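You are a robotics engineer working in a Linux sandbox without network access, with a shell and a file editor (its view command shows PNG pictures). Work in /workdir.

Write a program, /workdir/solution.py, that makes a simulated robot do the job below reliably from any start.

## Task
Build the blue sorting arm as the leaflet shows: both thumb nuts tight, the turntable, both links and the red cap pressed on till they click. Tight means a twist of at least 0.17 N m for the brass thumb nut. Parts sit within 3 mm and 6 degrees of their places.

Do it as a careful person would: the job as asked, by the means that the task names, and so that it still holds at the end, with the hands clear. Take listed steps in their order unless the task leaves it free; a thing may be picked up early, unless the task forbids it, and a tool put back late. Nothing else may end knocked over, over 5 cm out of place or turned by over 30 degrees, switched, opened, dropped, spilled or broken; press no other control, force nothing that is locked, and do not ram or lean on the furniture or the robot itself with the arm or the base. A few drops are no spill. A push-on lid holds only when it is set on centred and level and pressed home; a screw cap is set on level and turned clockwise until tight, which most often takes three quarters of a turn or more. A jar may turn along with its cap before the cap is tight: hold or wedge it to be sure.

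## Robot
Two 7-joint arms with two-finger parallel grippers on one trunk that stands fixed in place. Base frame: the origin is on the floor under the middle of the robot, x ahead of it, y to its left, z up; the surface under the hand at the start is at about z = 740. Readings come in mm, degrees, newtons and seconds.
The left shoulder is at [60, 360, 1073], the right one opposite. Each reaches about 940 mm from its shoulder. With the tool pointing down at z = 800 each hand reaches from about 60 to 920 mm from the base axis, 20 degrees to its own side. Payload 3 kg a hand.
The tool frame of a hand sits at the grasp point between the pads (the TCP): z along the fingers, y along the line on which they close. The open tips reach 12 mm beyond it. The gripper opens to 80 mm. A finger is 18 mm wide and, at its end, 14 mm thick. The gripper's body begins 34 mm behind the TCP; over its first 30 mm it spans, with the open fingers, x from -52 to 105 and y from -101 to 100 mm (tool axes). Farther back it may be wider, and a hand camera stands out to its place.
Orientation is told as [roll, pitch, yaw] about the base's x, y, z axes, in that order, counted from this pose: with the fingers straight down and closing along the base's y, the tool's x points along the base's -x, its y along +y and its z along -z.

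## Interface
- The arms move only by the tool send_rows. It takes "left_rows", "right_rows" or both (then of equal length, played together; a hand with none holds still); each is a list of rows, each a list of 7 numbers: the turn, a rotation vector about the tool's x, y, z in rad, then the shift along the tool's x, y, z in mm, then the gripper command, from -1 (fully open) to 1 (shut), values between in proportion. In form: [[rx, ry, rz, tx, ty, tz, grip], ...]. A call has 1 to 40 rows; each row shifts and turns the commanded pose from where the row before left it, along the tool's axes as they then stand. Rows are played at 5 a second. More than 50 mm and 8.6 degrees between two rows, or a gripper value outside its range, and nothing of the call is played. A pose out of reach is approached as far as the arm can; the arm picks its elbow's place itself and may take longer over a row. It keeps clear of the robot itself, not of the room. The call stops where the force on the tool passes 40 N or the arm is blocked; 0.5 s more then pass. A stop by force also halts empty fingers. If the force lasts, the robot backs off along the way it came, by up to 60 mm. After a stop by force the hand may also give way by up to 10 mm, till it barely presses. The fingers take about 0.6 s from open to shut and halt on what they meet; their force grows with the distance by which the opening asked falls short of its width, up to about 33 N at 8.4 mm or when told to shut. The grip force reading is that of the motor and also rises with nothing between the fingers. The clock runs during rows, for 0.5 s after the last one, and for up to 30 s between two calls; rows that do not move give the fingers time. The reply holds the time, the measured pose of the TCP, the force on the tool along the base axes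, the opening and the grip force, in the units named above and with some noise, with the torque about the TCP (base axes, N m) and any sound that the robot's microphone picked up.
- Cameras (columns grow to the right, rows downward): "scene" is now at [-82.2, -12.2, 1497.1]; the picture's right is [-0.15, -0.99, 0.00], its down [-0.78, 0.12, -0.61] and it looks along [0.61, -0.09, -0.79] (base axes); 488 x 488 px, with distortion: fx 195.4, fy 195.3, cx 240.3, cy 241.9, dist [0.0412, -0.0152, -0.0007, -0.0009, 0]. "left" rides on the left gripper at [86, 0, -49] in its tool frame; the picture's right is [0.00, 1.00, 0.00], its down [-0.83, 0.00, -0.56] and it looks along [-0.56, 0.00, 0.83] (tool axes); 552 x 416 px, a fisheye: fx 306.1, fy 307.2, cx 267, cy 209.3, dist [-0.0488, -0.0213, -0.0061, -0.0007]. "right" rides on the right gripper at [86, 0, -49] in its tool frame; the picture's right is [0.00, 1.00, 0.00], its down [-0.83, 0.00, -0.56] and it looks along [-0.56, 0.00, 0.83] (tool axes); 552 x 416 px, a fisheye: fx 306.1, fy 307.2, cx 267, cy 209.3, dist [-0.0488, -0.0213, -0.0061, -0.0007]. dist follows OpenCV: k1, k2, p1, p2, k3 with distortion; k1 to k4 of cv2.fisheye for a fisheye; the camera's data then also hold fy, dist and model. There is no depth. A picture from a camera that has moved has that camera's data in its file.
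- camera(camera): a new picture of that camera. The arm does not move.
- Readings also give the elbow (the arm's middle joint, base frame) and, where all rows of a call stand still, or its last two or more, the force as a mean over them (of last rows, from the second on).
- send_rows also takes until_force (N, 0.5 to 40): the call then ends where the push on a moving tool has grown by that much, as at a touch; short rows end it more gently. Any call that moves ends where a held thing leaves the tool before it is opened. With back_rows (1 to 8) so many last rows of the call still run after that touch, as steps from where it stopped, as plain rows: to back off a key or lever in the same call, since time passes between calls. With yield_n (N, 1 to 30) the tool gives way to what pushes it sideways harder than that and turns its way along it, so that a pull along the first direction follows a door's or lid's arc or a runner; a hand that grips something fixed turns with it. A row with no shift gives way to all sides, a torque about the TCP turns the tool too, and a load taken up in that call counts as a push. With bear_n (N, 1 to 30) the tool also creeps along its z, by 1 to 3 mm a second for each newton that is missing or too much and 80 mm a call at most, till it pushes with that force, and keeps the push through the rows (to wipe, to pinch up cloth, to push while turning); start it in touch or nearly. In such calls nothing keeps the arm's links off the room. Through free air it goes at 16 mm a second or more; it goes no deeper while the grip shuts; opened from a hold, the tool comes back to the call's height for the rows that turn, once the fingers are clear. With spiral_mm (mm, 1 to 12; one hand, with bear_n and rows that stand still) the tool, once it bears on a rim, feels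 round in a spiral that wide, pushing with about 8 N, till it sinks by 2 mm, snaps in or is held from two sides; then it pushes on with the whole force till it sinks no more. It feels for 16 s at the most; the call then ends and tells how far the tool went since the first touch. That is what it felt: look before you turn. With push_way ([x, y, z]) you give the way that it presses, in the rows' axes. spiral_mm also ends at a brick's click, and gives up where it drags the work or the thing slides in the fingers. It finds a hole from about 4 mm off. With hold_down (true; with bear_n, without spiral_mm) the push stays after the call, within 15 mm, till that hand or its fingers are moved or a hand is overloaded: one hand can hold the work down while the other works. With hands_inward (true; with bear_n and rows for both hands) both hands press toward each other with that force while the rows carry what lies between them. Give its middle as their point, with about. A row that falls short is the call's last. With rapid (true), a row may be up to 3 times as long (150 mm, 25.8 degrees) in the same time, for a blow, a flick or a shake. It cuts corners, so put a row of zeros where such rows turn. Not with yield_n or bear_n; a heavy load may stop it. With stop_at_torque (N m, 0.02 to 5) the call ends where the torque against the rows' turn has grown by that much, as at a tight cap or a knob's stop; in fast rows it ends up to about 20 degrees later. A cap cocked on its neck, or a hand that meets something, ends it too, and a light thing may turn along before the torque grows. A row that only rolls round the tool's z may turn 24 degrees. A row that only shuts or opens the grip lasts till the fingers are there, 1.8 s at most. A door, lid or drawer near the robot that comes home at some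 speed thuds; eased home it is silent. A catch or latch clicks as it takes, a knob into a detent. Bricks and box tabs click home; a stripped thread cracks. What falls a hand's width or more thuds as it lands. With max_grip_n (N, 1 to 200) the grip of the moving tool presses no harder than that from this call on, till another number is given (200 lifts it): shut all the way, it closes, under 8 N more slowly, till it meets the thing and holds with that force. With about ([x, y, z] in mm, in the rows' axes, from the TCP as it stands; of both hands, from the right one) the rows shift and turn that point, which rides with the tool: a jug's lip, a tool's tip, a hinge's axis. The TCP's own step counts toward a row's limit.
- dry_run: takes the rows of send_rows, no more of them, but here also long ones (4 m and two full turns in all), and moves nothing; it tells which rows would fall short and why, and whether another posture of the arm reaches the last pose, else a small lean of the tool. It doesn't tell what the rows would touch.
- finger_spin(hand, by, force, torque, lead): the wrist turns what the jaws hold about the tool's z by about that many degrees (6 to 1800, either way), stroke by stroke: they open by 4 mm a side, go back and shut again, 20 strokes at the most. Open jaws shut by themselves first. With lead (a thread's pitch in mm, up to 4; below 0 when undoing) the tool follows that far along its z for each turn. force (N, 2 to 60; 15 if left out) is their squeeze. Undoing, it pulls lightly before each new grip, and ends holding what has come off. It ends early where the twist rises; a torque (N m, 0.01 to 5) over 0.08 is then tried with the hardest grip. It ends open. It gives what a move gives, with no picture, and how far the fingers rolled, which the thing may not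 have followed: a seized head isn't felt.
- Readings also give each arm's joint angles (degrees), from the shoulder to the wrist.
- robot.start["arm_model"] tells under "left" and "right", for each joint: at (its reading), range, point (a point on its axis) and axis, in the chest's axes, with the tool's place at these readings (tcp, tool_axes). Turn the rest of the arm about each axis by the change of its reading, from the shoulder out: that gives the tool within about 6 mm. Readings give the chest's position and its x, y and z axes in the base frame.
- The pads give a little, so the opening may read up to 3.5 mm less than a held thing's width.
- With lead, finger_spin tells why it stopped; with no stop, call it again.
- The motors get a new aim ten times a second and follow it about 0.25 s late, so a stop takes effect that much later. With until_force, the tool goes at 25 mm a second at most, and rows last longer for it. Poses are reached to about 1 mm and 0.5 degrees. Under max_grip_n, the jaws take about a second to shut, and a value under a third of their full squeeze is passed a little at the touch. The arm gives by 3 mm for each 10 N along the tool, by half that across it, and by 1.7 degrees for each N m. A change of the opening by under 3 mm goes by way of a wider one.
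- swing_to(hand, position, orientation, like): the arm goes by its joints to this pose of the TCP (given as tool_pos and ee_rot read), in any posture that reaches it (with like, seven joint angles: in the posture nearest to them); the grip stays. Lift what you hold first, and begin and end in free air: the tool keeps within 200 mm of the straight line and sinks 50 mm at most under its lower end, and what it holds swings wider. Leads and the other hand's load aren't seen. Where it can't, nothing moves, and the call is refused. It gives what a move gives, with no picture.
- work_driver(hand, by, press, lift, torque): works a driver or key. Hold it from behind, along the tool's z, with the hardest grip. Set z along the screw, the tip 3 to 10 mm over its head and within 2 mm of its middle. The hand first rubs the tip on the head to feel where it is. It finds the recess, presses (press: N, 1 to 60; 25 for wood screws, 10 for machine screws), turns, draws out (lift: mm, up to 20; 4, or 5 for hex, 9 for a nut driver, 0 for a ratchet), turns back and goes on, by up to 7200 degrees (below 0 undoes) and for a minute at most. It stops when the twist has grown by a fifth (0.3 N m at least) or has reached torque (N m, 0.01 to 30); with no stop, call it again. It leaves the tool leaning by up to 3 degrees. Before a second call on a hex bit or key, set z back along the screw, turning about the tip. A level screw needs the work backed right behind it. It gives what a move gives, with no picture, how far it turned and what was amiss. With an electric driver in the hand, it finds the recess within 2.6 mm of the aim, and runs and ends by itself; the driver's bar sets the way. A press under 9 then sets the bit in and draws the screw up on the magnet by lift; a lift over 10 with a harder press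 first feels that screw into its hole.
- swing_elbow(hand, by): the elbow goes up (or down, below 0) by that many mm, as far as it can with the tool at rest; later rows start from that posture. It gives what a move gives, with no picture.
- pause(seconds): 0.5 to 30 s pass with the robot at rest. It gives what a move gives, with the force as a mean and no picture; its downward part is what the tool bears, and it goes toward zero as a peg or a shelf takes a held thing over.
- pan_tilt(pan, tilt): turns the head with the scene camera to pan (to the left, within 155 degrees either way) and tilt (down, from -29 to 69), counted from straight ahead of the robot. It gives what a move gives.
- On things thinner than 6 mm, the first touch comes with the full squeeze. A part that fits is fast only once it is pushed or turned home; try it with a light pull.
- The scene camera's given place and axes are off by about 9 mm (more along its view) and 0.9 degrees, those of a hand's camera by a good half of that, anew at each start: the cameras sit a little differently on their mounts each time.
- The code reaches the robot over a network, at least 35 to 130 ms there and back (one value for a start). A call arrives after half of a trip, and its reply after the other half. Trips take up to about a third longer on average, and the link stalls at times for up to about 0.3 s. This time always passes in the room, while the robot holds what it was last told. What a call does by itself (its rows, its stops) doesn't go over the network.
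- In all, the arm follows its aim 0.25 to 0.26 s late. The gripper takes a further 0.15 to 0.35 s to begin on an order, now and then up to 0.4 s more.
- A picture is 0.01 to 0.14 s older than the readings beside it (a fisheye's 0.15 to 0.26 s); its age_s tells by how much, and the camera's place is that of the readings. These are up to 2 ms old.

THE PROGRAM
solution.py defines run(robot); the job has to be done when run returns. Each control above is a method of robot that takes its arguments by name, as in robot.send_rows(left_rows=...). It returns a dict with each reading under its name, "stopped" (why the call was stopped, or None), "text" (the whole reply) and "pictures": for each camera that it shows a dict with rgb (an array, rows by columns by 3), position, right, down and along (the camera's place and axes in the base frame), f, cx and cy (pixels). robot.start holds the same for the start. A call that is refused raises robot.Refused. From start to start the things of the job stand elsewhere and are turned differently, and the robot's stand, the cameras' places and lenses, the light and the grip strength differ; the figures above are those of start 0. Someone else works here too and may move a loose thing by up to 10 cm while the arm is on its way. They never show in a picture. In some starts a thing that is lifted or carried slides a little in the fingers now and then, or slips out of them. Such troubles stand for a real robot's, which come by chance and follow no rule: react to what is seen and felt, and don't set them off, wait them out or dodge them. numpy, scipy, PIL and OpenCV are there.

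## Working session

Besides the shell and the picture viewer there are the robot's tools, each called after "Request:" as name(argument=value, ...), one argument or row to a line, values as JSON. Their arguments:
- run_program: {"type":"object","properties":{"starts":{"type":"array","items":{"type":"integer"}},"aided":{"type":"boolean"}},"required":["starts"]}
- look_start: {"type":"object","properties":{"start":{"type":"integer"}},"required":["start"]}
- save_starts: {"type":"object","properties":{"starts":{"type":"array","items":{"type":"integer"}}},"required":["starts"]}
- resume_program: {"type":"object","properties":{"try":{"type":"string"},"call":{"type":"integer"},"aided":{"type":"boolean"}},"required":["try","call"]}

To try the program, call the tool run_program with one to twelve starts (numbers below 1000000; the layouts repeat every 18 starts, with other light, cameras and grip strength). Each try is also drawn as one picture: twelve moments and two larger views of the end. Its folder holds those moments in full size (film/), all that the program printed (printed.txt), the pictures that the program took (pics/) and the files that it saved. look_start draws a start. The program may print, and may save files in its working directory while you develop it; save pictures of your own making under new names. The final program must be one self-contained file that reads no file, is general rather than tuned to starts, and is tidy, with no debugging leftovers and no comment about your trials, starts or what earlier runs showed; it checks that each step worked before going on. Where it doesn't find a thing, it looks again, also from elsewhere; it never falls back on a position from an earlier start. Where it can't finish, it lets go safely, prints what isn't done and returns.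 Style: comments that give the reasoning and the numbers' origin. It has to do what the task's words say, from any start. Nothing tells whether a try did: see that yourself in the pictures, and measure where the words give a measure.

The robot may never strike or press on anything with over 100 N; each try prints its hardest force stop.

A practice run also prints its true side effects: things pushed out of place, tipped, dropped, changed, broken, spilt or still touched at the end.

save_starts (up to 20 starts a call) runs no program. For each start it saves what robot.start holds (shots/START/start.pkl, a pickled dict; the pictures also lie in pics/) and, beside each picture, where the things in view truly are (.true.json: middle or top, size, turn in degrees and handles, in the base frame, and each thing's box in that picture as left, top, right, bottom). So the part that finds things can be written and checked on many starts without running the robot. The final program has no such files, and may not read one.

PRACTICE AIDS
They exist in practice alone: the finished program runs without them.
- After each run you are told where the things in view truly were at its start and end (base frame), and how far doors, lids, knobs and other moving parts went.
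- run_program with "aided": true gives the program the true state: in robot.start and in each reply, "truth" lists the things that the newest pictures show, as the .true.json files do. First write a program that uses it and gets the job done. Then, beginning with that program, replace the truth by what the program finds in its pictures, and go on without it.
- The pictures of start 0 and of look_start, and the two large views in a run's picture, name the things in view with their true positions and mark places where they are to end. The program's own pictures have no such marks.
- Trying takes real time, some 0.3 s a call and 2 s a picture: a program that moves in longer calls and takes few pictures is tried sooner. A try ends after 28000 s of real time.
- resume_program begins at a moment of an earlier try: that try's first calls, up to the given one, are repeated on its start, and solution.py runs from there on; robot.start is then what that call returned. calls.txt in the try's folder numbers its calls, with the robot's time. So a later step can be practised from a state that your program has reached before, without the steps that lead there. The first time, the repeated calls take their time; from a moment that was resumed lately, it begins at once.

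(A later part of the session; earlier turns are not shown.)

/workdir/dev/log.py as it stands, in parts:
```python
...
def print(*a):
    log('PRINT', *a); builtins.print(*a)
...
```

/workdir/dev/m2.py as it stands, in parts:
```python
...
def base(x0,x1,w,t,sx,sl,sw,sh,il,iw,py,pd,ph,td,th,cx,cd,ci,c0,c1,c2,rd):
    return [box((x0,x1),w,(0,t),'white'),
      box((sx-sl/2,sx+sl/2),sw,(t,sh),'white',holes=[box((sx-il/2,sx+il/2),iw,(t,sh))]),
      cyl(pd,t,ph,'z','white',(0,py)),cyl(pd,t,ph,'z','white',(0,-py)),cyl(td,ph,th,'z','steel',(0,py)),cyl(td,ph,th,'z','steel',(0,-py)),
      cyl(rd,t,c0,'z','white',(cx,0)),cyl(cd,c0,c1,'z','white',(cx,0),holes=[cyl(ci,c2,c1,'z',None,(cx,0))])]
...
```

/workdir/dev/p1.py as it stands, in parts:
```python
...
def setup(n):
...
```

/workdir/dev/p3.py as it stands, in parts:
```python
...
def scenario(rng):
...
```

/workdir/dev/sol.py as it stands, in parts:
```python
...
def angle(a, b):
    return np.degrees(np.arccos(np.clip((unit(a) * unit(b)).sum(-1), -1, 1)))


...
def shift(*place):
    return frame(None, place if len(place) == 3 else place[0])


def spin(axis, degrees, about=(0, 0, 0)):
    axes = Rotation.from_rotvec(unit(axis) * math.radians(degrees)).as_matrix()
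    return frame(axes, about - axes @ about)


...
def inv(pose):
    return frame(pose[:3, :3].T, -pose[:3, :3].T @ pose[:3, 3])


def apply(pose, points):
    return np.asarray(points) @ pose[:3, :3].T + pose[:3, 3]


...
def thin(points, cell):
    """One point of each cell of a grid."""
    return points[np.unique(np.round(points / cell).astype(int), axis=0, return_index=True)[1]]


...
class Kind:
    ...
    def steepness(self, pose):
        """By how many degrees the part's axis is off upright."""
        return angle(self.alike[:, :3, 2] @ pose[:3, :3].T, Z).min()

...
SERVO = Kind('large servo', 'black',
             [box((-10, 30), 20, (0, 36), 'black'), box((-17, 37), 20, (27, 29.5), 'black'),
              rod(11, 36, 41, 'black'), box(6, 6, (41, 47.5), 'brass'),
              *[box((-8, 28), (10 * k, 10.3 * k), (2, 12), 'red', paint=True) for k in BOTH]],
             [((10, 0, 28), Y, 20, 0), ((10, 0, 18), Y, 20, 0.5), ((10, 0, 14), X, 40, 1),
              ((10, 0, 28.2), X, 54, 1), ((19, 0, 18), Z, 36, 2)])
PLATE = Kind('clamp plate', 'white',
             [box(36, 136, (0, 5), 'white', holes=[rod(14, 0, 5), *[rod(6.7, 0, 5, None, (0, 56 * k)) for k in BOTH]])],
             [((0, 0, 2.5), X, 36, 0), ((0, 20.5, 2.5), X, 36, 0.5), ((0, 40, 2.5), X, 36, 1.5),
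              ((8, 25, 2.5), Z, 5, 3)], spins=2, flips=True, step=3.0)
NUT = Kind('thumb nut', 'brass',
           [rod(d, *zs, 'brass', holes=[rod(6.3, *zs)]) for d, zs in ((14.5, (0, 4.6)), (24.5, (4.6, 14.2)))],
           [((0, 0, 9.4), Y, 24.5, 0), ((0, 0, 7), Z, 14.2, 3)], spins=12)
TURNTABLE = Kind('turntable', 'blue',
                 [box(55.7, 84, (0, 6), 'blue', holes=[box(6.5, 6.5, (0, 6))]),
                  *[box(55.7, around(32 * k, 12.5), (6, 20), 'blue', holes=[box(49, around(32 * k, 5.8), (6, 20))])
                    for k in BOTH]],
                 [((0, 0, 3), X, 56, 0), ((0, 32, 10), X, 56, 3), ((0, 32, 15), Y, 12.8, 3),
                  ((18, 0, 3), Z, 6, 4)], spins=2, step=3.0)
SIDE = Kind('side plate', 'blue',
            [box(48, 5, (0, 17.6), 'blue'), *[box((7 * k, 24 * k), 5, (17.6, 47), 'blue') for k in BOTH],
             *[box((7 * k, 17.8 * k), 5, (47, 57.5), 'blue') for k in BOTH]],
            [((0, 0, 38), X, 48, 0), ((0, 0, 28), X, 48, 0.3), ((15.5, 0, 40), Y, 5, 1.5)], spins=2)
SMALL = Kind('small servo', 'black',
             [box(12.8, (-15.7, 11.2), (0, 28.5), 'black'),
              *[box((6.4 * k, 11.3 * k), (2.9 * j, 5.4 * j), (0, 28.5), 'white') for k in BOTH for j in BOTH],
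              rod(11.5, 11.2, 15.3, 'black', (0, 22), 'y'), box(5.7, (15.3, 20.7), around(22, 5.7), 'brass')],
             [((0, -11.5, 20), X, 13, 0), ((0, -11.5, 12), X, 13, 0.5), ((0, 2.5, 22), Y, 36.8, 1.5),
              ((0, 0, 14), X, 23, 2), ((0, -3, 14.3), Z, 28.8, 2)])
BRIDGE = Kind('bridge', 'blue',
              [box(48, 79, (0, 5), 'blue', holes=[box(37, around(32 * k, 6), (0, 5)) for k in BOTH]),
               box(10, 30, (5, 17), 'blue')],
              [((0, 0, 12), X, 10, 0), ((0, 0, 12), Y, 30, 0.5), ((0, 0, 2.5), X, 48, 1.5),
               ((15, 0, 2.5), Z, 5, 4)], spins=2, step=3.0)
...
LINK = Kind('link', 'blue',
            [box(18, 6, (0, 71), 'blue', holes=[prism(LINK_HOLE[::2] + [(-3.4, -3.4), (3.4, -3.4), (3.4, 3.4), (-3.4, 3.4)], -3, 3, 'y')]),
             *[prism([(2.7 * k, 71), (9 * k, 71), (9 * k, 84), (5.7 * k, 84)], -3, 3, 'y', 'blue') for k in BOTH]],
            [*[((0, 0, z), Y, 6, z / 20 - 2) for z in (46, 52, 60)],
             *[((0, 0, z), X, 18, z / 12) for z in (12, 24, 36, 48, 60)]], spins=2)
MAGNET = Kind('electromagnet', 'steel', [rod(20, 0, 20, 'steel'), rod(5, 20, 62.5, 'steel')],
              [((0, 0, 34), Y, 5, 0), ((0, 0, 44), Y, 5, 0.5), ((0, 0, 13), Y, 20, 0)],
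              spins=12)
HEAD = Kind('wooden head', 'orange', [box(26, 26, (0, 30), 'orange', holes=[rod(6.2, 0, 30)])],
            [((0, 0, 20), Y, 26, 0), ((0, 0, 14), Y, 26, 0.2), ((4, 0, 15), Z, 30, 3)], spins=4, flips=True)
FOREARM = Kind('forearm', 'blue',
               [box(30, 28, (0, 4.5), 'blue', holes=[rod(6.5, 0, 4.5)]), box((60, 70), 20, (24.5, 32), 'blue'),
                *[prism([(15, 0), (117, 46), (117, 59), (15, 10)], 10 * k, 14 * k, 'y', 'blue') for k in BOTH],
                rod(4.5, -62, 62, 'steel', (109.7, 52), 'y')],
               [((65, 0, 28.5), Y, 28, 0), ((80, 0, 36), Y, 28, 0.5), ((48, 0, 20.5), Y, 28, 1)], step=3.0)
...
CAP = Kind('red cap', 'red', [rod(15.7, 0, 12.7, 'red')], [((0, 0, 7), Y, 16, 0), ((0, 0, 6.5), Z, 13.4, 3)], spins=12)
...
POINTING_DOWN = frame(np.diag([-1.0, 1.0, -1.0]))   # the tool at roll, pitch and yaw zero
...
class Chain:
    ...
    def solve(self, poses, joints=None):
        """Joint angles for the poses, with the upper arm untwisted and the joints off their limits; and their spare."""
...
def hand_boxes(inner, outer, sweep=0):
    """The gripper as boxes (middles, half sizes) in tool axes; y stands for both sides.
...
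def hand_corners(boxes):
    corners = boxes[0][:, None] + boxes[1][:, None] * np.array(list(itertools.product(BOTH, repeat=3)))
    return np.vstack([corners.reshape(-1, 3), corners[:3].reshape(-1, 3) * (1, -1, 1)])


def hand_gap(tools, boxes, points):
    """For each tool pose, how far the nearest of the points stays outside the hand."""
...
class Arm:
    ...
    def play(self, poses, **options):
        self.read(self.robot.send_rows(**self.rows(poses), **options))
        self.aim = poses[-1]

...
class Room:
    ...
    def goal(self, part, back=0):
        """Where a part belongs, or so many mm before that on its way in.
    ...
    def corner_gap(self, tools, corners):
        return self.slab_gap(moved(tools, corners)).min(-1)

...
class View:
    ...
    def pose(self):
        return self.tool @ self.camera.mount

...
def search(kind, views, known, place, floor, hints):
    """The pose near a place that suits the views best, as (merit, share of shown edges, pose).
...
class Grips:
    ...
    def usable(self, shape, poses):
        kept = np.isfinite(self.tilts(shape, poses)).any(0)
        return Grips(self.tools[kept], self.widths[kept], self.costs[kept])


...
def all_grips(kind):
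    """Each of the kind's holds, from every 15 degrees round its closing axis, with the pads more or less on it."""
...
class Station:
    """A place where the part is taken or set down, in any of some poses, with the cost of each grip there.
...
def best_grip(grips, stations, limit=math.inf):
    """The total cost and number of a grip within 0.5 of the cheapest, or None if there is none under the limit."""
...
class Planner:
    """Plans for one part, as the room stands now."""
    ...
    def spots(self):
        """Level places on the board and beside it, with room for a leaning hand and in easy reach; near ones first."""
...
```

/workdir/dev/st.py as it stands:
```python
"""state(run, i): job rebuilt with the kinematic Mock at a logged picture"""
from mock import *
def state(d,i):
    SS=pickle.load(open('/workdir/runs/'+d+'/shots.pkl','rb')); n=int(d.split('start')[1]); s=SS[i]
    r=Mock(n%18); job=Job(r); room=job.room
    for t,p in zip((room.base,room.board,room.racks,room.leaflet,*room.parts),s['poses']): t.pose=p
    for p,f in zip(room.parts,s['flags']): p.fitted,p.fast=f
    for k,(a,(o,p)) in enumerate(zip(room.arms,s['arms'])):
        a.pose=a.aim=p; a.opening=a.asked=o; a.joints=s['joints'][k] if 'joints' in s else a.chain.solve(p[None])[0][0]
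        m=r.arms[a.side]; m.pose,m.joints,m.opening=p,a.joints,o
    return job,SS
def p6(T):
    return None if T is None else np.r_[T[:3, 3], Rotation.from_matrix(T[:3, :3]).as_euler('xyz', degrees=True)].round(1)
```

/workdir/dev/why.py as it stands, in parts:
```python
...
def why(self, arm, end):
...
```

View /workdir/v/a63.png

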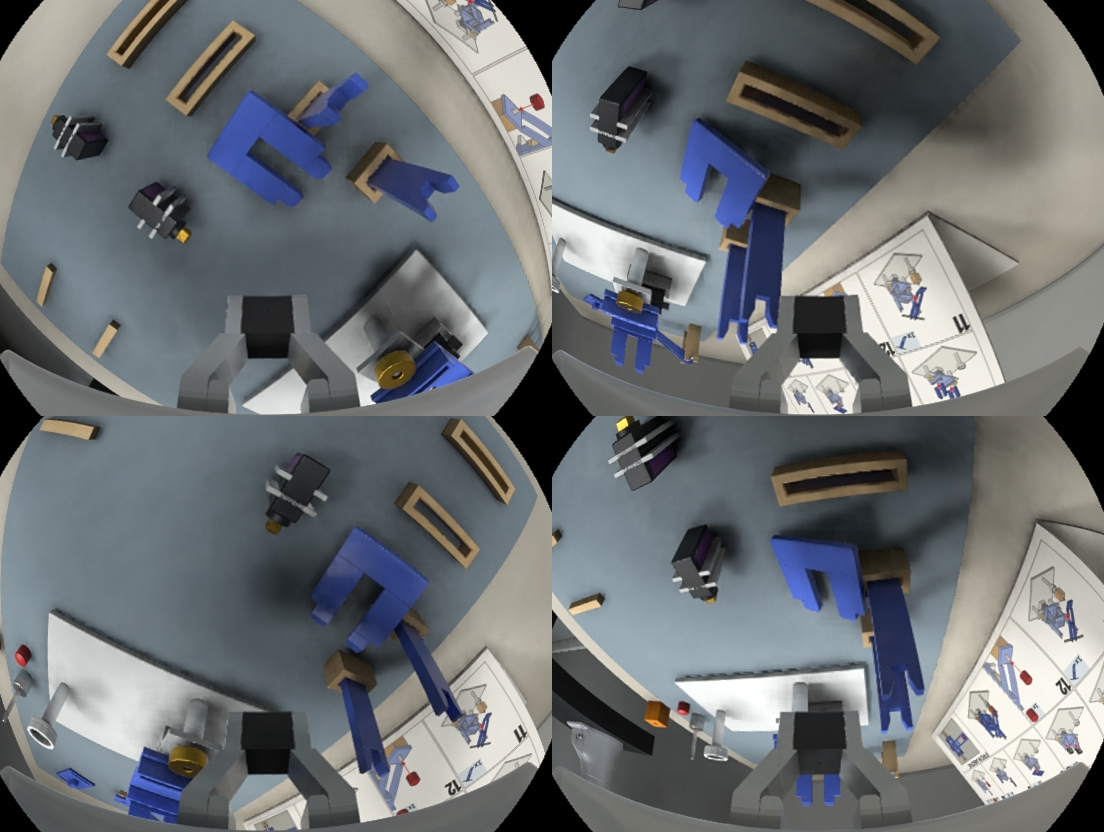

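```bash
cd /workdir; grep -h -c "xx" /dev/null; for d in runs/020_* runs/028_* runs/033_*; do echo "$(basename $d): $(grep -h 'PRINT' $d/log.txt | grep -E 'slipped|slid in|no grip' | sed 's/.*PRINT //' | uniq -c | tr '\n' ';' | tr -s ' ' | cut -c1-200)"; done | grep -v ': $'; cd dev; export OMP_NUM_THREADS=1 OPENBLAS_NUM_THREADS=1; (timeout 560 python3 p3.py 0 100 > /tmp/p3a.txt &  timeout 560 python3 p3.py 100 200 > /tmp/p3b.txt; wait); cat /tmp/p3a.txt /tmp/p3b.txt | wc -l; cat /tmp/p3a.txt /tmp/p3b.txt | grep -E "NOPLAN|LOOP" | cut -c1-170
```

```text
0
020_start21:  4 right link: there is no grip on it;
020_start33:  1 large servo: it slipped out of the fingers; 1 clamp plate: it slipped out of the fingers; 7 clamp plate: there is no grip on it;
028_start23:  2 right thumb nut: it slipped out of the fingers; 1 right side plate: it slipped out of the fingers; 1 right small servo: it slipped out of the fingers; 1 forearm: it slipped out of the fingers; 10 f
028_start30:  1 wooden head: it slipped out of the fingers;
028_start33:  1 electromagnet: it slipped out of the fingers;
028_start34:  1 electromagnet: it slipped out of the fingers;
028_start35:  1 left thumb nut: it slipped out of the fingers;
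033_start63:  1 large servo: it slipped out of the fingers; 1 left side plate: it slipped out of the fingers; 11 left side plate: there is no grip on it;
93
1 L 8 left small servo rest 5 steep 180 [21. 45. 22.] ['NOPLAN'] 39s
3 L 14 clamp plate rest 1 steep 90 [-51.  32.  26.] ['NOPLAN'] 36s
11 L 2 left thumb nut rest 2 steep 180 [-220. -239.   -2.] ['NOPLAN'] 1s
16 L 9 bridge rest 1 steep 148 [ -20. -286.   10.] ['NOPLAN'] 2s
20 L 16 turntable rest 2 steep 180 [ 118. -140.   10.] ['NOPLAN'] 70s
37 L 2 left link rest 1 steep 90 [ 33. 103.   9.] ['NOPLAN'] 12s
38 L 4 right small servo rest 1 steep 64 [-51. -43.  22.] ['NOPLAN'] 46s
39 L 17 left small servo rest 1 steep 64 [-49. -32.  22.] ['NOPLAN'] 47s
42 L 1 electromagnet rest 1 steep 90 [  39. -279.   10.] ['NOPLAN'] 9s
44 L 12 clamp plate rest 1 steep 90 [44. 34. 26.] ['NOPLAN'] 34s
45 L 16 bridge rest 1 steep 148 [-85. -47.  18.] ['NOPLAN'] 4s
51 L 6 red cap rest 2 steep 180 [-41. -18.  14.] ['NOPLAN'] 10s
52 L 17 bridge rest 1 steep 148 [-60.  31.  18.] ['NOPLAN'] 4s
56 L 6 left link rest 0 steep 90 [34. 30. 11.] ['NOPLAN'] 12s
59 L 14 bridge rest 2 steep 180 [-193.  295.    9.] ['NOPLAN'] 73s
61 L 7 right side plate rest 2 steep 90 [-20. 106.   3.] ['NOPLAN'] 2s
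62 L 8 bridge rest 1 steep 148 [-129.  133.   10.] ['NOPLAN'] 2s
100 L 13 wooden head rest 0 steep 0 [-80. -53.  23.] ['NOPLAN'] 72s
105 L 5 right link rest 1 steep 90 [ 88. -17.   9.] ['NOPLAN'] 13s
106 L 9 red cap rest 1 steep 90 [44. 27. 16.] ['NOPLAN'] 22s
107 L 1 right link rest 1 steep 90 [ 100. -134.    9.] ['NOPLAN'] 16s
110 L 10 forearm rest 1 steep 158 [ -89. -183.    2.] ['NOPLAN'] 8s
112 L 3 clamp plate rest 0 steep 0 [118. 200.   3.] ['NOPLAN'] 3s
113 L 5 clamp plate rest 1 steep 90 [-123.   54.   26.] ['NOPLAN'] 44s
114 L 2 left link rest 1 steep 90 [ 51. 115.   9.] ['NOPLAN'] 12s
115 L 11 left link rest 1 steep 90 [-39.  -2.  17.] ['NOPLAN'] 18s
118 L 7 forearm rest 1 steep 158 [-50. 267.   2.] ['NOPLAN'] 59s
124 L 15 electromagnet rest 1 steep 90 [56. 99. 10.] ['NOPLAN'] 23s
126 L 5 large servo rest 0 steep 0 [128.  49.  24.] ['NOPLAN'] 99s
```

```bash
cd /workdir; for d in runs/020_start33 runs/028_start23 runs/028_start30 runs/028_start33 runs/028_start34 runs/028_start35 runs/033_start63; do echo "## $d $(head -1 $d/log.txt | cut -c1-60)"; grep -E -B4 -A9 "PRINT.*slipped" $d/log.txt | grep -E "taken|held thing|slipped|measure|take " | cut -c1-165; done
```

```text
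## runs/020_start33 [  56.0] base [619.8 -45.1 748.3  -0.   -0.1  -0.1] leaflet 
[  90.5]   measure v14 large servo True 0.68 [475.4  66.1 748.   -0.   -0.   76.1] err [-0.2 -0.2 -1.3] tilt 0/0 yaw 76/76
[  90.5]   take left w 20.0 tcp [10. -0. 32.] tilt 0 yaw -104
[ 106.2] PRINT large servo: it slipped out of the fingers
[ 152.6]   measure v20 large servo False 0.42 None 
[ 168.6]   measure v22 large servo False 0.41 None 
[ 174.8]   measure v24 large servo True 0.62 [ 400.  -162.3  835.  -157.5  -27.3   79. ] err [  42.6 -641.9 -225.9] tilt 145/3 yaw 79/180
[ 180.9]   measure v26 large servo False 0.35 None 
[ 210.9]   measure v31 large servo False 0.35 None 
[ 219.0]   measure v33 large servo False 0.34 None 
[ 520.6]   measure v80 clamp plate True 0.84 [464.5 190.1 756.7   0.1  -0.3  -0.1] err [-0.5  0.   0.2] tilt 0/0 yaw -0/0
[ 520.6]   take left w 36.0 tcp [ 0.  0. 14.] tilt 0 yaw -90
[ 535.8]   taken o 35.5 miss [ 0.5 -0.   0.1  0.  -0.   0. ]
[ 539.6]       #318 {} [619.1 -44.4 849.1] F [ 0.4 -0.3  0. ] o 0.4 stopped in row 16 (left hand): the held thing left the tool  
[ 540.8] PRINT clamp plate: it slipped out of the fingers
[ 593.2]   measure v86 clamp plate True 0.85 [ 584.6  -46.   756.9   -0.2   -0.6 -176.8] err [-0.4 -0.   0.4] tilt 1/0 yaw -177/3
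[ 598.6]   measure v88 clamp plate True 0.91 [ 585.5  -45.7  756.    -0.     0.  -176.9] err [ 0.5  0.3 -0.5] tilt 0/0 yaw -177/3
[ 605.2]   measure v90 clamp plate True 0.65 [ 584.5  -46.5  757.7    0.3   -0.  -177. ] err [-0.5 -0.5  1.2] tilt 0/0 yaw -177/3
[ 612.9]   measure v92 clamp plate True 0.87 [584.9 -46.2 756.9   0.2   0.7   3.2] err [-0.1 -0.2  0.4] tilt 1/0 yaw 3/3
[ 620.4]   measure v94 clamp plate True 0.85 [ 584.8  -45.9  757.1   -0.2   -0.6 -176.8] err [-0.2  0.1  0.6] tilt 1/0 yaw -177/3
## runs/028_start23 [  26.2]       swing right True [ 17.  39.  22.  94.  27.  3
[ 475.9]   measure v39 right thumb nut True 0.68 [732.8 411.4 739.5   0.    2.  -62. ] err [-0.1  0.2 -0.4] tilt 2/0 yaw -62/204
[ 475.9]   take left w 24.5 tcp [ 2.1 -0.  17.1] tilt 13 yaw -92 cost 2.6 home
[ 490.5]       #218 {'until_force': 12} [731.6 411.7 783.2] F [0.5 0.1 0. ] o 0.0 stopped in row 8 (left hand): the held thing left the tool  
[ 491.8] PRINT right thumb nut: it slipped out of the fingers
[ 516.3]   measure v45 right thumb nut True 0.59 [ 731.8  410.5  738.7   -0.     2.2 -160.3] err [ 0.5 -0.6 -1.2] tilt 2/0 yaw -160/202
[ 522.0]   measure v47 right thumb nut True 0.77 [731.  411.7 740.    0.    0.  179.6] err [0.  0.7 0.1] tilt 0/0 yaw 180/202
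[ 522.0]   take left w 24.5 tcp [ 1.6 -0.  15.2] tilt 15 yaw -90 cost 2.3 home
[ 537.5]       #250 {} [731.8 412.7 800.7] F [0.4 0.7 0.4] o 0.1 stopped in row 1 (left hand): the held thing left the tool  
[ 537.5] PRINT right thumb nut: it slipped out of the fingers
[ 561.4]   measure v53 right thumb nut True 0.81 [709.2 434.  739.7   0.    1.1 119.8] err [ 0.1  0.1 -0.2] tilt 1/0 yaw 120/257
[ 566.5]   measure v55 right thumb nut True 0.83 [ 709.   434.3  739.2    0.     1.4 -140.4] err [-0.1  0.2 -0.7] tilt 1/0 yaw -140/257
[ 566.5]   take left w 24.5 tcp [-0.   0.  15.4] tilt 1 yaw -50 cost 1.0 home
[ 585.2]   taken o 23.7 miss [ 0.3  0.   0.   0.  -0.1 -0. ]
[ 853.4]   take left w 48.0 tcp [ 0.  0. 44.] tilt 1 yaw -90 cost 1.1 home
[ 867.4]   taken o 47.4 miss [-0.2  0.  -0.   0.   0.  -0. ]
[ 870.1]       #371 {} [683.6  89.4 919.1] F [-1.  -2.7  0.5] o 0.1 stopped in row 10 (left hand): the held thing left the tool HEARD thud 
[ 871.3] PRINT right side plate: it slipped out of the fingers
[ 891.3]   measure v76 right side plate True 0.59 [680.6 261.3 769.  -89.5 -50.3 125.5] err [2.3 2.4 0.1] tilt 90/90 yaw 126/36
[ 896.5]   measure v78 right side plate True 0.41 [678.2 259.2 768.4 -90.1 -50.3 125.9] err [-0.1  0.4 -0.6] tilt 90/90 yaw 126/36
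[ 896.5]   take left w 5.0 tcp [25.5 -0.  45.5] tilt 40 yaw 36 cost 10.9 STOPOVER [542.7 485.2 739.3] steep 0
[ 914.2]   taken o 4.2 miss [-0.3 -0.  -0.3  0.   0.1 -0. ]
[1033.0]   measure v94 right small servo True 0.66 [ 650.6  268.9  747.7    0.2    0.4 -179.8] err [ 0.5 -1.5 -1. ] tilt 1/90 yaw -180/90
[1033.0]   take left w 13.0 tcp [  0. -17.  22.] tilt 1 yaw -90 cost 2.4 home
[1047.4]       #497 {'until_force': 12} [649.9 286.7 814.6] F [-1.   0.4 -0.1] o 0.0 stopped in row 12 (left hand): the held thing left the tool  
[1048.6] PRINT right small servo: it slipped out of the fingers
[1072.2]   measure v100 right small servo True 0.66 [649.9 283.4 749.2  -0.    0.3 179.6] err [-1.2  0.9  0.4] tilt 0/90 yaw 180/90
[1077.1]   measure v102 right small servo True 0.81 [650.6 283.4 748.   -0.    0.  179.7] err [-0.5  0.9 -0.7] tilt 0/90 yaw 180/90
[1077.1]   take left w 13.0 tcp [  0. -17.  22.] tilt 0 yaw -90 cost 2.4 home
[1093.9]   taken o 12.5 miss [-0.1 -0.  -0.6  0.   0.1  0. ]
[1978.6]   measure v190 forearm True 0.67 [ 650.4 -178.6  756.9   -0.2    0.4   -0.7] err [ 0.6 -0.2  0.1] tilt 0/0 yaw -1/-1
[1978.6]   take right w 28.0 tcp [65.   0.  34.5] tilt 0 yaw -1 cost 0.9 home
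[1996.3]       #1154 {'until_force': 12} [ 715.5 -179.6  831.4] F [-0.1 -0.3  0.6] o 0.0 stopped in row 11 (right hand): the held thing left the tool  
[1997.5] PRINT forearm: it slipped out of the fingers
[2034.4]   measure v196 forearm False 0.44 None 
[2041.5]   measure v198 forearm True 0.45 [ 652.1 -178.4  757.3 -165.2  -35.7   -2.2] err [  8.4   5.9 -22.1] tilt 142/0 yaw -2/0
[2047.7]   measure v200 forearm False 0.43 None 
[2082.4]   measure v205 forearm False 0.48 None 
## runs/028_start30 [  27.7]       swing right True [   3.   45.   18.   79.   -
[1286.3]   take right w 26.0 tcp [ 0. -0. 20.] tilt 0 yaw 41 cost 0.4 home
[1303.2]   taken o 25.6 miss [ 0.3 -0.   0.  -0.  -0.  -0. ]
[1305.5]       #631 {} [ 532.9 -285.1  893.2] F [0.3 1.2 0.2] o 0.1 stopped in row 8 (right hand): the held thing left the tool  
[1306.6] PRINT wooden head: it slipped out of the fingers
[1338.5]   measure v122 wooden head True 0.79 [ 562.5 -408.3  747.9   -0.3   -0.2   56.3] err [ 0.4 -0.3 -1.1] tilt 0/0 yaw 56/-34
[1343.8]   measure v124 wooden head True 0.74 [ 562.5 -408.5  748.1   -0.3   -0.3   56.3] err [ 0.3 -0.5 -0.9] tilt 0/0 yaw 56/-34
[1343.8]   take right w 26.0 tcp [-0.  0. 20.] tilt 0 yaw 56 cost 0.4 home
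[1357.8]   taken o 26.0 miss [-0.1  0.  -0.2 -0.   0.2  0. ]
## runs/028_start33 [  25.6]       swing right True [  32.   42.   -0.   78.   1
[1032.4]   measure v96 electromagnet True 0.72 [ 455.2   -5.5  748.5    0.     0.  -172.4] err [ 0.2 -0.5 -0.3] tilt 0/0 yaw -172/163
[1032.4]   take right w 5.0 tcp [ 0. -0. 44.] tilt 0 yaw 98 cost 1.1 home
[1053.2]       #526 {'until_force': 12} [455.   -5.4 837.6] F [ 0.1  0.  -0.4] o 0.1 stopped in row 12 (right hand): the held thing left the tool  
[1054.4] PRINT electromagnet: it slipped out of the fingers
[1092.9]   measure v102 electromagnet True 0.74 [454.6  -4.  749.3  -0.    0.1  50.9] err [-0.4 -0.   0.6] tilt 0/0 yaw 51/161
[1097.8]   measure v104 electromagnet True 0.66 [454.5  -3.8 750.   -0.    0.   60. ] err [-0.5  0.2  1.3] tilt 0/0 yaw 60/161
[1097.8]   take right w 5.0 tcp [-0.  0. 36.] tilt 0 yaw 90 cost 1.1 home
[1114.8]   taken o 4.3 miss [ 0.1 -0.   0.6  0.  -0.1 -0. ]
## runs/028_start34 [  24.8]       swing right True [  36.   39.    1.   84.   1
[2042.7]   take left w 5.0 tcp [-0.  0. 36.] tilt 0 yaw -65 cost 1.1 home
[2058.5]   taken o 4.5 miss [ 0.3 -0.  -0.5  0.  -0.1  0. ]
[2060.5]       #1030 {} [429.4   7.4 862.5] F [ 0.  -0.3 -0.3] o 0.0 stopped in row 7 (left hand): the held thing left the tool  
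[2061.7] PRINT electromagnet: it slipped out of the fingers
[2104.0]   measure v172 electromagnet True 0.60 [403.3  20.4 759.2   0.   89.   32.4] err [-0.3  0.1  0.8] tilt 89/89 yaw 32/30
[2108.6]   measure v174 electromagnet True 0.61 [403.4  20.4 759.3  -0.   88.8  32.3] err [-0.2  0.1  1. ] tilt 89/89 yaw 32/30
[2108.6]   take left w 20.0 tcp [-8.7  0.   8. ] tilt 31 yaw -148 cost 3.7 STOPOVER [537.9 181.6 758.1] steep 90
[2134.8]   taken o 19.0 miss [ 0.1 -0.  -0.7 -0.  -0.3 -0. ]
## runs/028_start35 [  32.6]       swing right True [  25.   47.    1.   70.    
[ 209.4]   measure v26 left thumb nut True 0.84 [511.4 -87.3 748.9   0.    0.7   6.8] err [ 0.5 -0.3  0. ] tilt 1/0 yaw 7/70
[ 209.4]   take right w 24.5 tcp [ 1.6 -0.  15.2] tilt 14 yaw 7 cost 2.7 home
[ 234.0]       #153 {'until_force': 12} [509.4 -87.2 797.6] F [-0.1  0.3  0. ] o 0.2 stopped in row 9 (right hand): the held thing left the tool  
[ 235.2] PRINT left thumb nut: it slipped out of the fingers
[ 274.4]   measure v32 left thumb nut True 0.87 [ 507.6  -88.5  748.5    0.     0.  -143.4] err [-0.4 -0.5 -0.4] tilt 0/0 yaw -143/75
[ 280.3]   measure v34 left thumb nut True 0.74 [ 507.7  -88.6  748.5    0.     0.  -174.4] err [-0.3 -0.6 -0.4] tilt 0/0 yaw -174/75
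[ 280.3]   take right w 24.5 tcp [ 2.1 -0.  17.1] tilt 15 yaw 6 cost 2.7 home
[ 296.2]   taken o 22.7 miss [ 0.7  0.   0.9 -0.  -0.  -0. ]
## runs/033_start63 [  26.1]       swing right True [  5.  38.  19.  93.  26.  4
[ 113.3]   take right w 20.0 tcp [10.  0. 32.] tilt 1 yaw -24 cost 0.9 home
[ 130.1]   taken o 19.4 miss [ 0.1  0.   0.7 -0.  -0.1 -0. ]
[ 132.4]       #80 {} [689.2 -46.2 859.7] F [ 0.5 -0.5 -0.1] o 0.1 stopped in row 7 (right hand): the held thing left the tool  
[ 133.6] PRINT large servo: it slipped out of the fingers
[ 180.2]   measure v22 large servo True 0.62 [593.1  -3.7 757.3  89.3   0.5 166.2] err [-0.9 -0.2 -1.5] tilt 89/90 yaw 166/177
[ 186.5]   measure v24 large servo True 0.64 [594.1  -2.4 754.6  81.1   3.5 166.8] err [-0.5  0.7 -1.3] tilt 81/90 yaw 167/177
[ 186.5]   take left w 54.0 tcp [10.   8.1 36.3] tilt 36 yaw 74 cost 7.5 STOPOVER [640.   55.1 748.5] steep 0
[ 209.8]   taken o 53.5 miss [ 0.1 -0.  -0.1  0.  -0.1 -0. ]
[ 926.1]   take left w 48.0 tcp [ 0.  0. 38.] tilt 1 yaw -90 cost 1.0 home
[ 939.0]   taken o 47.3 miss [-0.1 -0.   0.1  0.  -0.   0. ]
[ 941.6]       #386 {} [725.5 -26.7 913.9] F [-0.4 -2.5 -0.3] o 0.0 stopped in row 9 (left hand): the held thing left the tool  
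[ 942.8] PRINT left side plate: it slipped out of the fingers
[ 978.6]   measure v76 left side plate True 0.82 [760.3 120.8 761.5  89.3 -27.3   3.1] err [-0.3  0.1 -0.2] tilt 89/90 yaw 3/93
[ 985.7]   measure v78 left side plate True 0.80 [760.5 120.6 763.5  92.6 -27.    1.8] err [-0.1 -0.1  0.3] tilt 92/90 yaw 2/93
[1004.6]   measure v83 left side plate True 0.83 [760.4 120.2 761.6  89.7 -28.    2.7] err [-0.3 -0.5 -0.2] tilt 90/90 yaw 3/93
[1010.2]   measure v85 left side plate True 0.84 [760.5 120.  761.7  89.9 -27.9   2.7] err [-0.2 -0.7 -0.2] tilt 90/90 yaw 3/93
```

```bash
cd /workdir/dev; export OMP_NUM_THREADS=1 OPENBLAS_NUM_THREADS=1; S=$(cat /tmp/p3a.txt /tmp/p3b.txt | grep -E "NOPLAN|LOOP" | cut -d' ' -f1 | tr '\n' ' '); echo $S > /tmp/seeds; cat > p6.py <<'E'
"""takeable grips at NOPLAN poses"""
from p3 import *
for seed in map(int,sys.argv[1:]):
    n,room,p,r=scenario(np.random.default_rng(seed)); pl=Planner(room,p)
    poses=p.pose@pl.alike; G=all_grips(p.kind).usable(p.shape,poses); out=[]; t0=time.time()
    for arm in room.arms:
        st=Station(room,arm,p,G,poses,pl.out,taking=True); b=best_grip(G,[st]); out.append(b and round(b[0],1))
    print(seed,p.name,'rel',apply(inv(room.base.pose),p.middle),'steep %.0f'%p.kind.steepness(p.pose),'grips',len(G.costs),out,'%.1fs'%(time.time()-t0))
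E
python3 p6.py $S
```

```text
1 left small servo rel [21. 45. 22.] steep 180 grips 2334 [None, None] 0.5s
3 clamp plate rel [-51.  32.  26.] steep 90 grips 1298 [np.float64(3.7), np.float64(3.6)] 0.1s
11 left thumb nut rel [-220. -239.   -2.] steep 180 grips 108 [None, None] 0.1s
16 bridge rel [ -20. -286.   10.] steep 148 grips 352 [None, None] 0.0s
20 turntable rel [ 118. -140.   10.] steep 180 grips 950 [np.float64(6.6), np.float64(1.2)] 0.6s
37 left link rel [ 33. 103.   9.] steep 90 grips 1524 [None, None] 0.6s
38 right small servo rel [-51. -43.  22.] steep 64 grips 2463 [None, None] 0.4s
39 left small servo rel [-49. -32.  22.] steep 64 grips 2463 [None, None] 0.5s
42 electromagnet rel [  39. -279.   10.] steep 90 grips 1720 [None, None] 0.3s
44 clamp plate rel [44. 34. 26.] steep 90 grips 1298 [np.float64(5.6), np.float64(5.6)] 0.5s
45 bridge rel [-85. -47.  18.] steep 148 grips 998 [None, None] 0.1s
51 red cap rel [-41. -18.  14.] steep 180 grips 456 [None, None] 0.7s
52 bridge rel [-60.  31.  18.] steep 148 grips 998 [None, None] 0.1s
56 left link rel [34. 30. 11.] steep 90 grips 3400 [None, None] 0.4s
59 bridge rel [-193.  295.    9.] steep 180 grips 704 [np.float64(3.2), np.float64(3.1)] 0.1s
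61 right side plate rel [-20. 106.   3.] steep 90 grips 208 [None, None] 0.0s
62 bridge rel [-129.  133.   10.] steep 148 grips 352 [None, None] 0.0s
100 wooden head rel [-80. -53.  23.] steep 0 grips 2562 [None, None] 2.4s
105 right link rel [ 88. -17.   9.] steep 90 grips 1524 [None, None] 0.4s
106 red cap rel [44. 27. 16.] steep 90 grips 3396 [None, None] 1.4s
107 right link rel [ 100. -134.    9.] steep 90 grips 1524 [None, None] 0.5s
110 forearm rel [ -89. -183.    2.] steep 158 grips 750 [np.float64(1.1), np.float64(1.0)] 0.1s
112 clamp plate rel [118. 200.   3.] steep 0 grips 312 [None, None] 0.1s
113 clamp plate rel [-123.   54.   26.] steep 90 grips 1298 [np.float64(3.1), np.float64(3.4)] 0.1s
114 left link rel [ 51. 115.   9.] steep 90 grips 1524 [None, None] 0.4s
115 left link rel [-39.  -2.  17.] steep 90 grips 3312 [None, None] 0.7s
118 forearm rel [-50. 267.   2.] steep 158 grips 750 [np.float64(1.2), np.float64(1.1)] 0.1s
124 electromagnet rel [56. 99. 10.] steep 90 grips 1720 [None, None] 0.7s
126 large servo rel [128.  49.  24.] steep 0 grips 2402 [None, None] 2.0s
```

```bash
cd /workdir/dev; export OMP_NUM_THREADS=1 OPENBLAS_NUM_THREADS=1; cat > p7.py <<'E'
"""can the shut fingertips touch the part at all?"""
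from p3 import *
def touches(room,p):
    cloud=apply(p.pose,p.shape.cloud); boxes=hand_boxes(0,0); corners=hand_corners(boxes)
    turns=np.array([spin(Z,y)@spin(Y,pi)@spin(X,r)@POINTING_DOWN for y in range(0,360,15) for pi in (-20,0,20,35,50) for r in (-20,0,20)])
    tips=np.array([(x,y,12) for x in (-9,9) for y in (-14,14)])
    pts=thin(cloud,6.0); others=room.cloud(pts,220,p); T=[]
    for t in turns:
        tip=apply(t,tips); low=tip[tip[:,2]<tip[:,2].min()+.1].mean(0)
        T+=[shift(q-low+0.5*Z)@t for q in pts]
    T=np.array(T); T=T[room.corner_gap(T,corners)>0.5]
    T=T[hand_gap(T,boxes,thin(cloud,2.5))>-0.5]
    T=T[hand_gap(T,hand_boxes(0,0,40),others)>2]
    return T
if __name__=='__main__':
  for seed in map(int,sys.argv[1:]):
    n,room,p,r=scenario(np.random.default_rng(seed)); t0=time.time(); T=touches(room,p)
    ok=np.zeros(len(T),bool)
    for arm in room.arms:
        if len(T): ok|=arm.chain.solve(T[:400])[1].max()>4
    print(seed,p.name,'rel',apply(inv(room.base.pose),p.middle),'steep %.0f'%p.kind.steepness(p.pose),len(T),ok.any(),sorted(set(angle(T[:,:3,2],-Z).round().astype(int).tolist())) if len(T) else '','%.1fs'%(time.time()-t0),flush=True)
E
python3 p7.py 1 11 16 37 38 39 42 45 51 52 56 61 62 100 105 106 107 112 114 115 124 126
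```

```text
1 left small servo rel [21. 45. 22.] steep 180 0 False  2.7s
11 left thumb nut rel [-220. -239.   -2.] steep 180 1726 True [0, 20, 28, 35, 40, 50, 53] 1.3s
16 bridge rel [ -20. -286.   10.] steep 148 12451 True [0, 20, 28, 35, 40, 50, 53] 5.2s
37 left link rel [ 33. 103.   9.] steep 90 2900 True [0, 20, 28, 35, 40, 50, 53] 3.2s
38 right small servo rel [-51. -43.  22.] steep 64 258 True [20, 28, 35, 40, 50, 53] 2.6s
39 left small servo rel [-49. -32.  22.] steep 64 168 True [20, 28, 35, 40, 50, 53] 2.8s
42 electromagnet rel [  39. -279.   10.] steep 90 1786 True [0, 20, 28, 35, 40, 50, 53] 1.5s
45 bridge rel [-85. -47.  18.] steep 148 4707 True [0, 20, 28, 35, 40, 50, 53] 7.2s
51 red cap rel [-41. -18.  14.] steep 180 0 False  0.9s
52 bridge rel [-60.  31.  18.] steep 148 481 True [20, 28, 35, 40, 50, 53] 6.8s
56 left link rel [34. 30. 11.] steep 90 283 True [20, 28, 35, 40, 50, 53] 4.1s
61 right side plate rel [-20. 106.   3.] steep 90 2043 True [0, 20, 28, 35, 40, 50] 4.2s
62 bridge rel [-129.  133.   10.] steep 148 18634 True [0, 20, 28, 35, 40, 50, 53] 7.0s
100 wooden head rel [-80. -53.  23.] steep 0 799 True [0, 20, 28, 35, 40, 50, 53] 3.2s
105 right link rel [ 88. -17.   9.] steep 90 2022 True [0, 20, 28, 35, 40, 50, 53] 3.2s
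106 red cap rel [44. 27. 16.] steep 90 71 False [50, 53] 1.1s
107 right link rel [ 100. -134.    9.] steep 90 2883 True [0, 20, 28, 35, 40, 50, 53] 3.2s
112 clamp plate rel [118. 200.   3.] steep 0 1884 True [0, 20, 28, 35, 40, 50, 53] 8.4s
114 left link rel [ 51. 115.   9.] steep 90 3939 True [0, 20, 28, 35, 40, 50, 53] 3.3s
115 left link rel [-39.  -2.  17.] steep 90 4 True [50, 53] 2.7s
124 electromagnet rel [56. 99. 10.] steep 90 1765 True [0, 20, 28, 35, 40, 50, 53] 1.9s
126 large servo rel [128.  49.  24.] steep 0 5874 True [0, 20, 28, 35, 40, 50, 53] 4.2s
```

```bash
cd /workdir; cp -r src src_v4
cd dev; export OMP_NUM_THREADS=1 OPENBLAS_NUM_THREADS=1; cat > p8.py <<'E'
"""every kind in every rest at a free place"""
from p3 import *
import re
n=int(sys.argv[1]); seen=set()
for k in range(16):
    room=setup(n); p=room.parts[k]
    if p.kind in seen or (len(sys.argv)>2 and not re.search(sys.argv[2],p.name)): continue
    seen.add(p.kind)
    for q in room.parts[:k]: q.pose=room.goal(q); q.fitted=True
    spot=Planner(room,p).spots[0]
    for r,rest in enumerate(p.kind.rests):
        for yaw in (20,130):
            p.pose=shift(spot)@spin(Z,yaw)@rest; t0=time.time()
            print(p.name,'rest',r,'steep %.0f'%p.kind.steepness(p.pose),play(room,p),'%.0fs'%(time.time()-t0),flush=True)
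E
python3 - <<'E'
from sol import *
for k in (SERVO,PLATE,NUT,TURNTABLE,SIDE,SMALL,BRIDGE,LINK,MAGNET,HEAD,FOREARM,CAP):
    print(k.name,[(round(k.steepness(r)),np.round(-r[2,:3],1).tolist()) for r in k.rests],len(all_grips(k).costs))
E
```

```text
large servo [(0, [-0.0, -0.0, -1.0]), (75, [-1.0, -0.0, -0.3]), (75, [1.0, -0.0, -0.3]), (90, [-0.0, -1.0, -0.0]), (90, [-0.0, 1.0, -0.0]), (128, [-0.8, -0.0, 0.6]), (157, [0.4, -0.0, 0.9])] 11704
clamp plate [(0, [-0.0, -0.0, -1.0]), (90, [-1.0, -0.0, -0.0])] 9408
thumb nut [(0, [-0.0, -0.0, -1.0]), (90, [1.0, -0.0, -0.0]), (180, [0.0, -0.0, 1.0])] 4704
turntable [(0, [-0.0, -0.0, -1.0]), (90, [-1.0, -0.0, -0.0]), (180, [0.0, -0.0, 1.0])] 9408
side plate [(0, [-0.0, -0.0, -1.0]), (90, [-1.0, -0.0, -0.0]), (90, [-0.0, -1.0, -0.0])] 7056
small servo [(0, [-0.0, -0.0, -1.0]), (64, [-0.0, 0.9, -0.4]), (90, [-0.0, -1.0, -0.0]), (90, [-1.0, -0.0, -0.0]), (90, [1.0, -0.0, -0.0]), (180, [0.0, -0.0, 1.0])] 11760
bridge [(0, [-0.0, -0.0, -1.0]), (148, [-0.5, -0.0, 0.8]), (180, [0.0, -0.0, 1.0])] 9408
link [(90, [-0.0, -1.0, -0.0]), (90, [-1.0, -0.0, -0.0])] 18816
electromagnet [(0, [-0.0, -0.0, -1.0]), (90, [1.0, -0.0, -0.0])] 7040
wooden head [(0, [-0.0, -0.0, -1.0]), (90, [-0.0, -1.0, -0.0])] 7056
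forearm [(25, [0.4, -0.0, -0.9]), (158, [-0.4, -0.0, 0.9])] 7056
red cap [(0, [-0.0, -0.0, -1.0]), (90, [1.0, -0.0, -0.0]), (180, [0.0, -0.0, 1.0])] 4704
```

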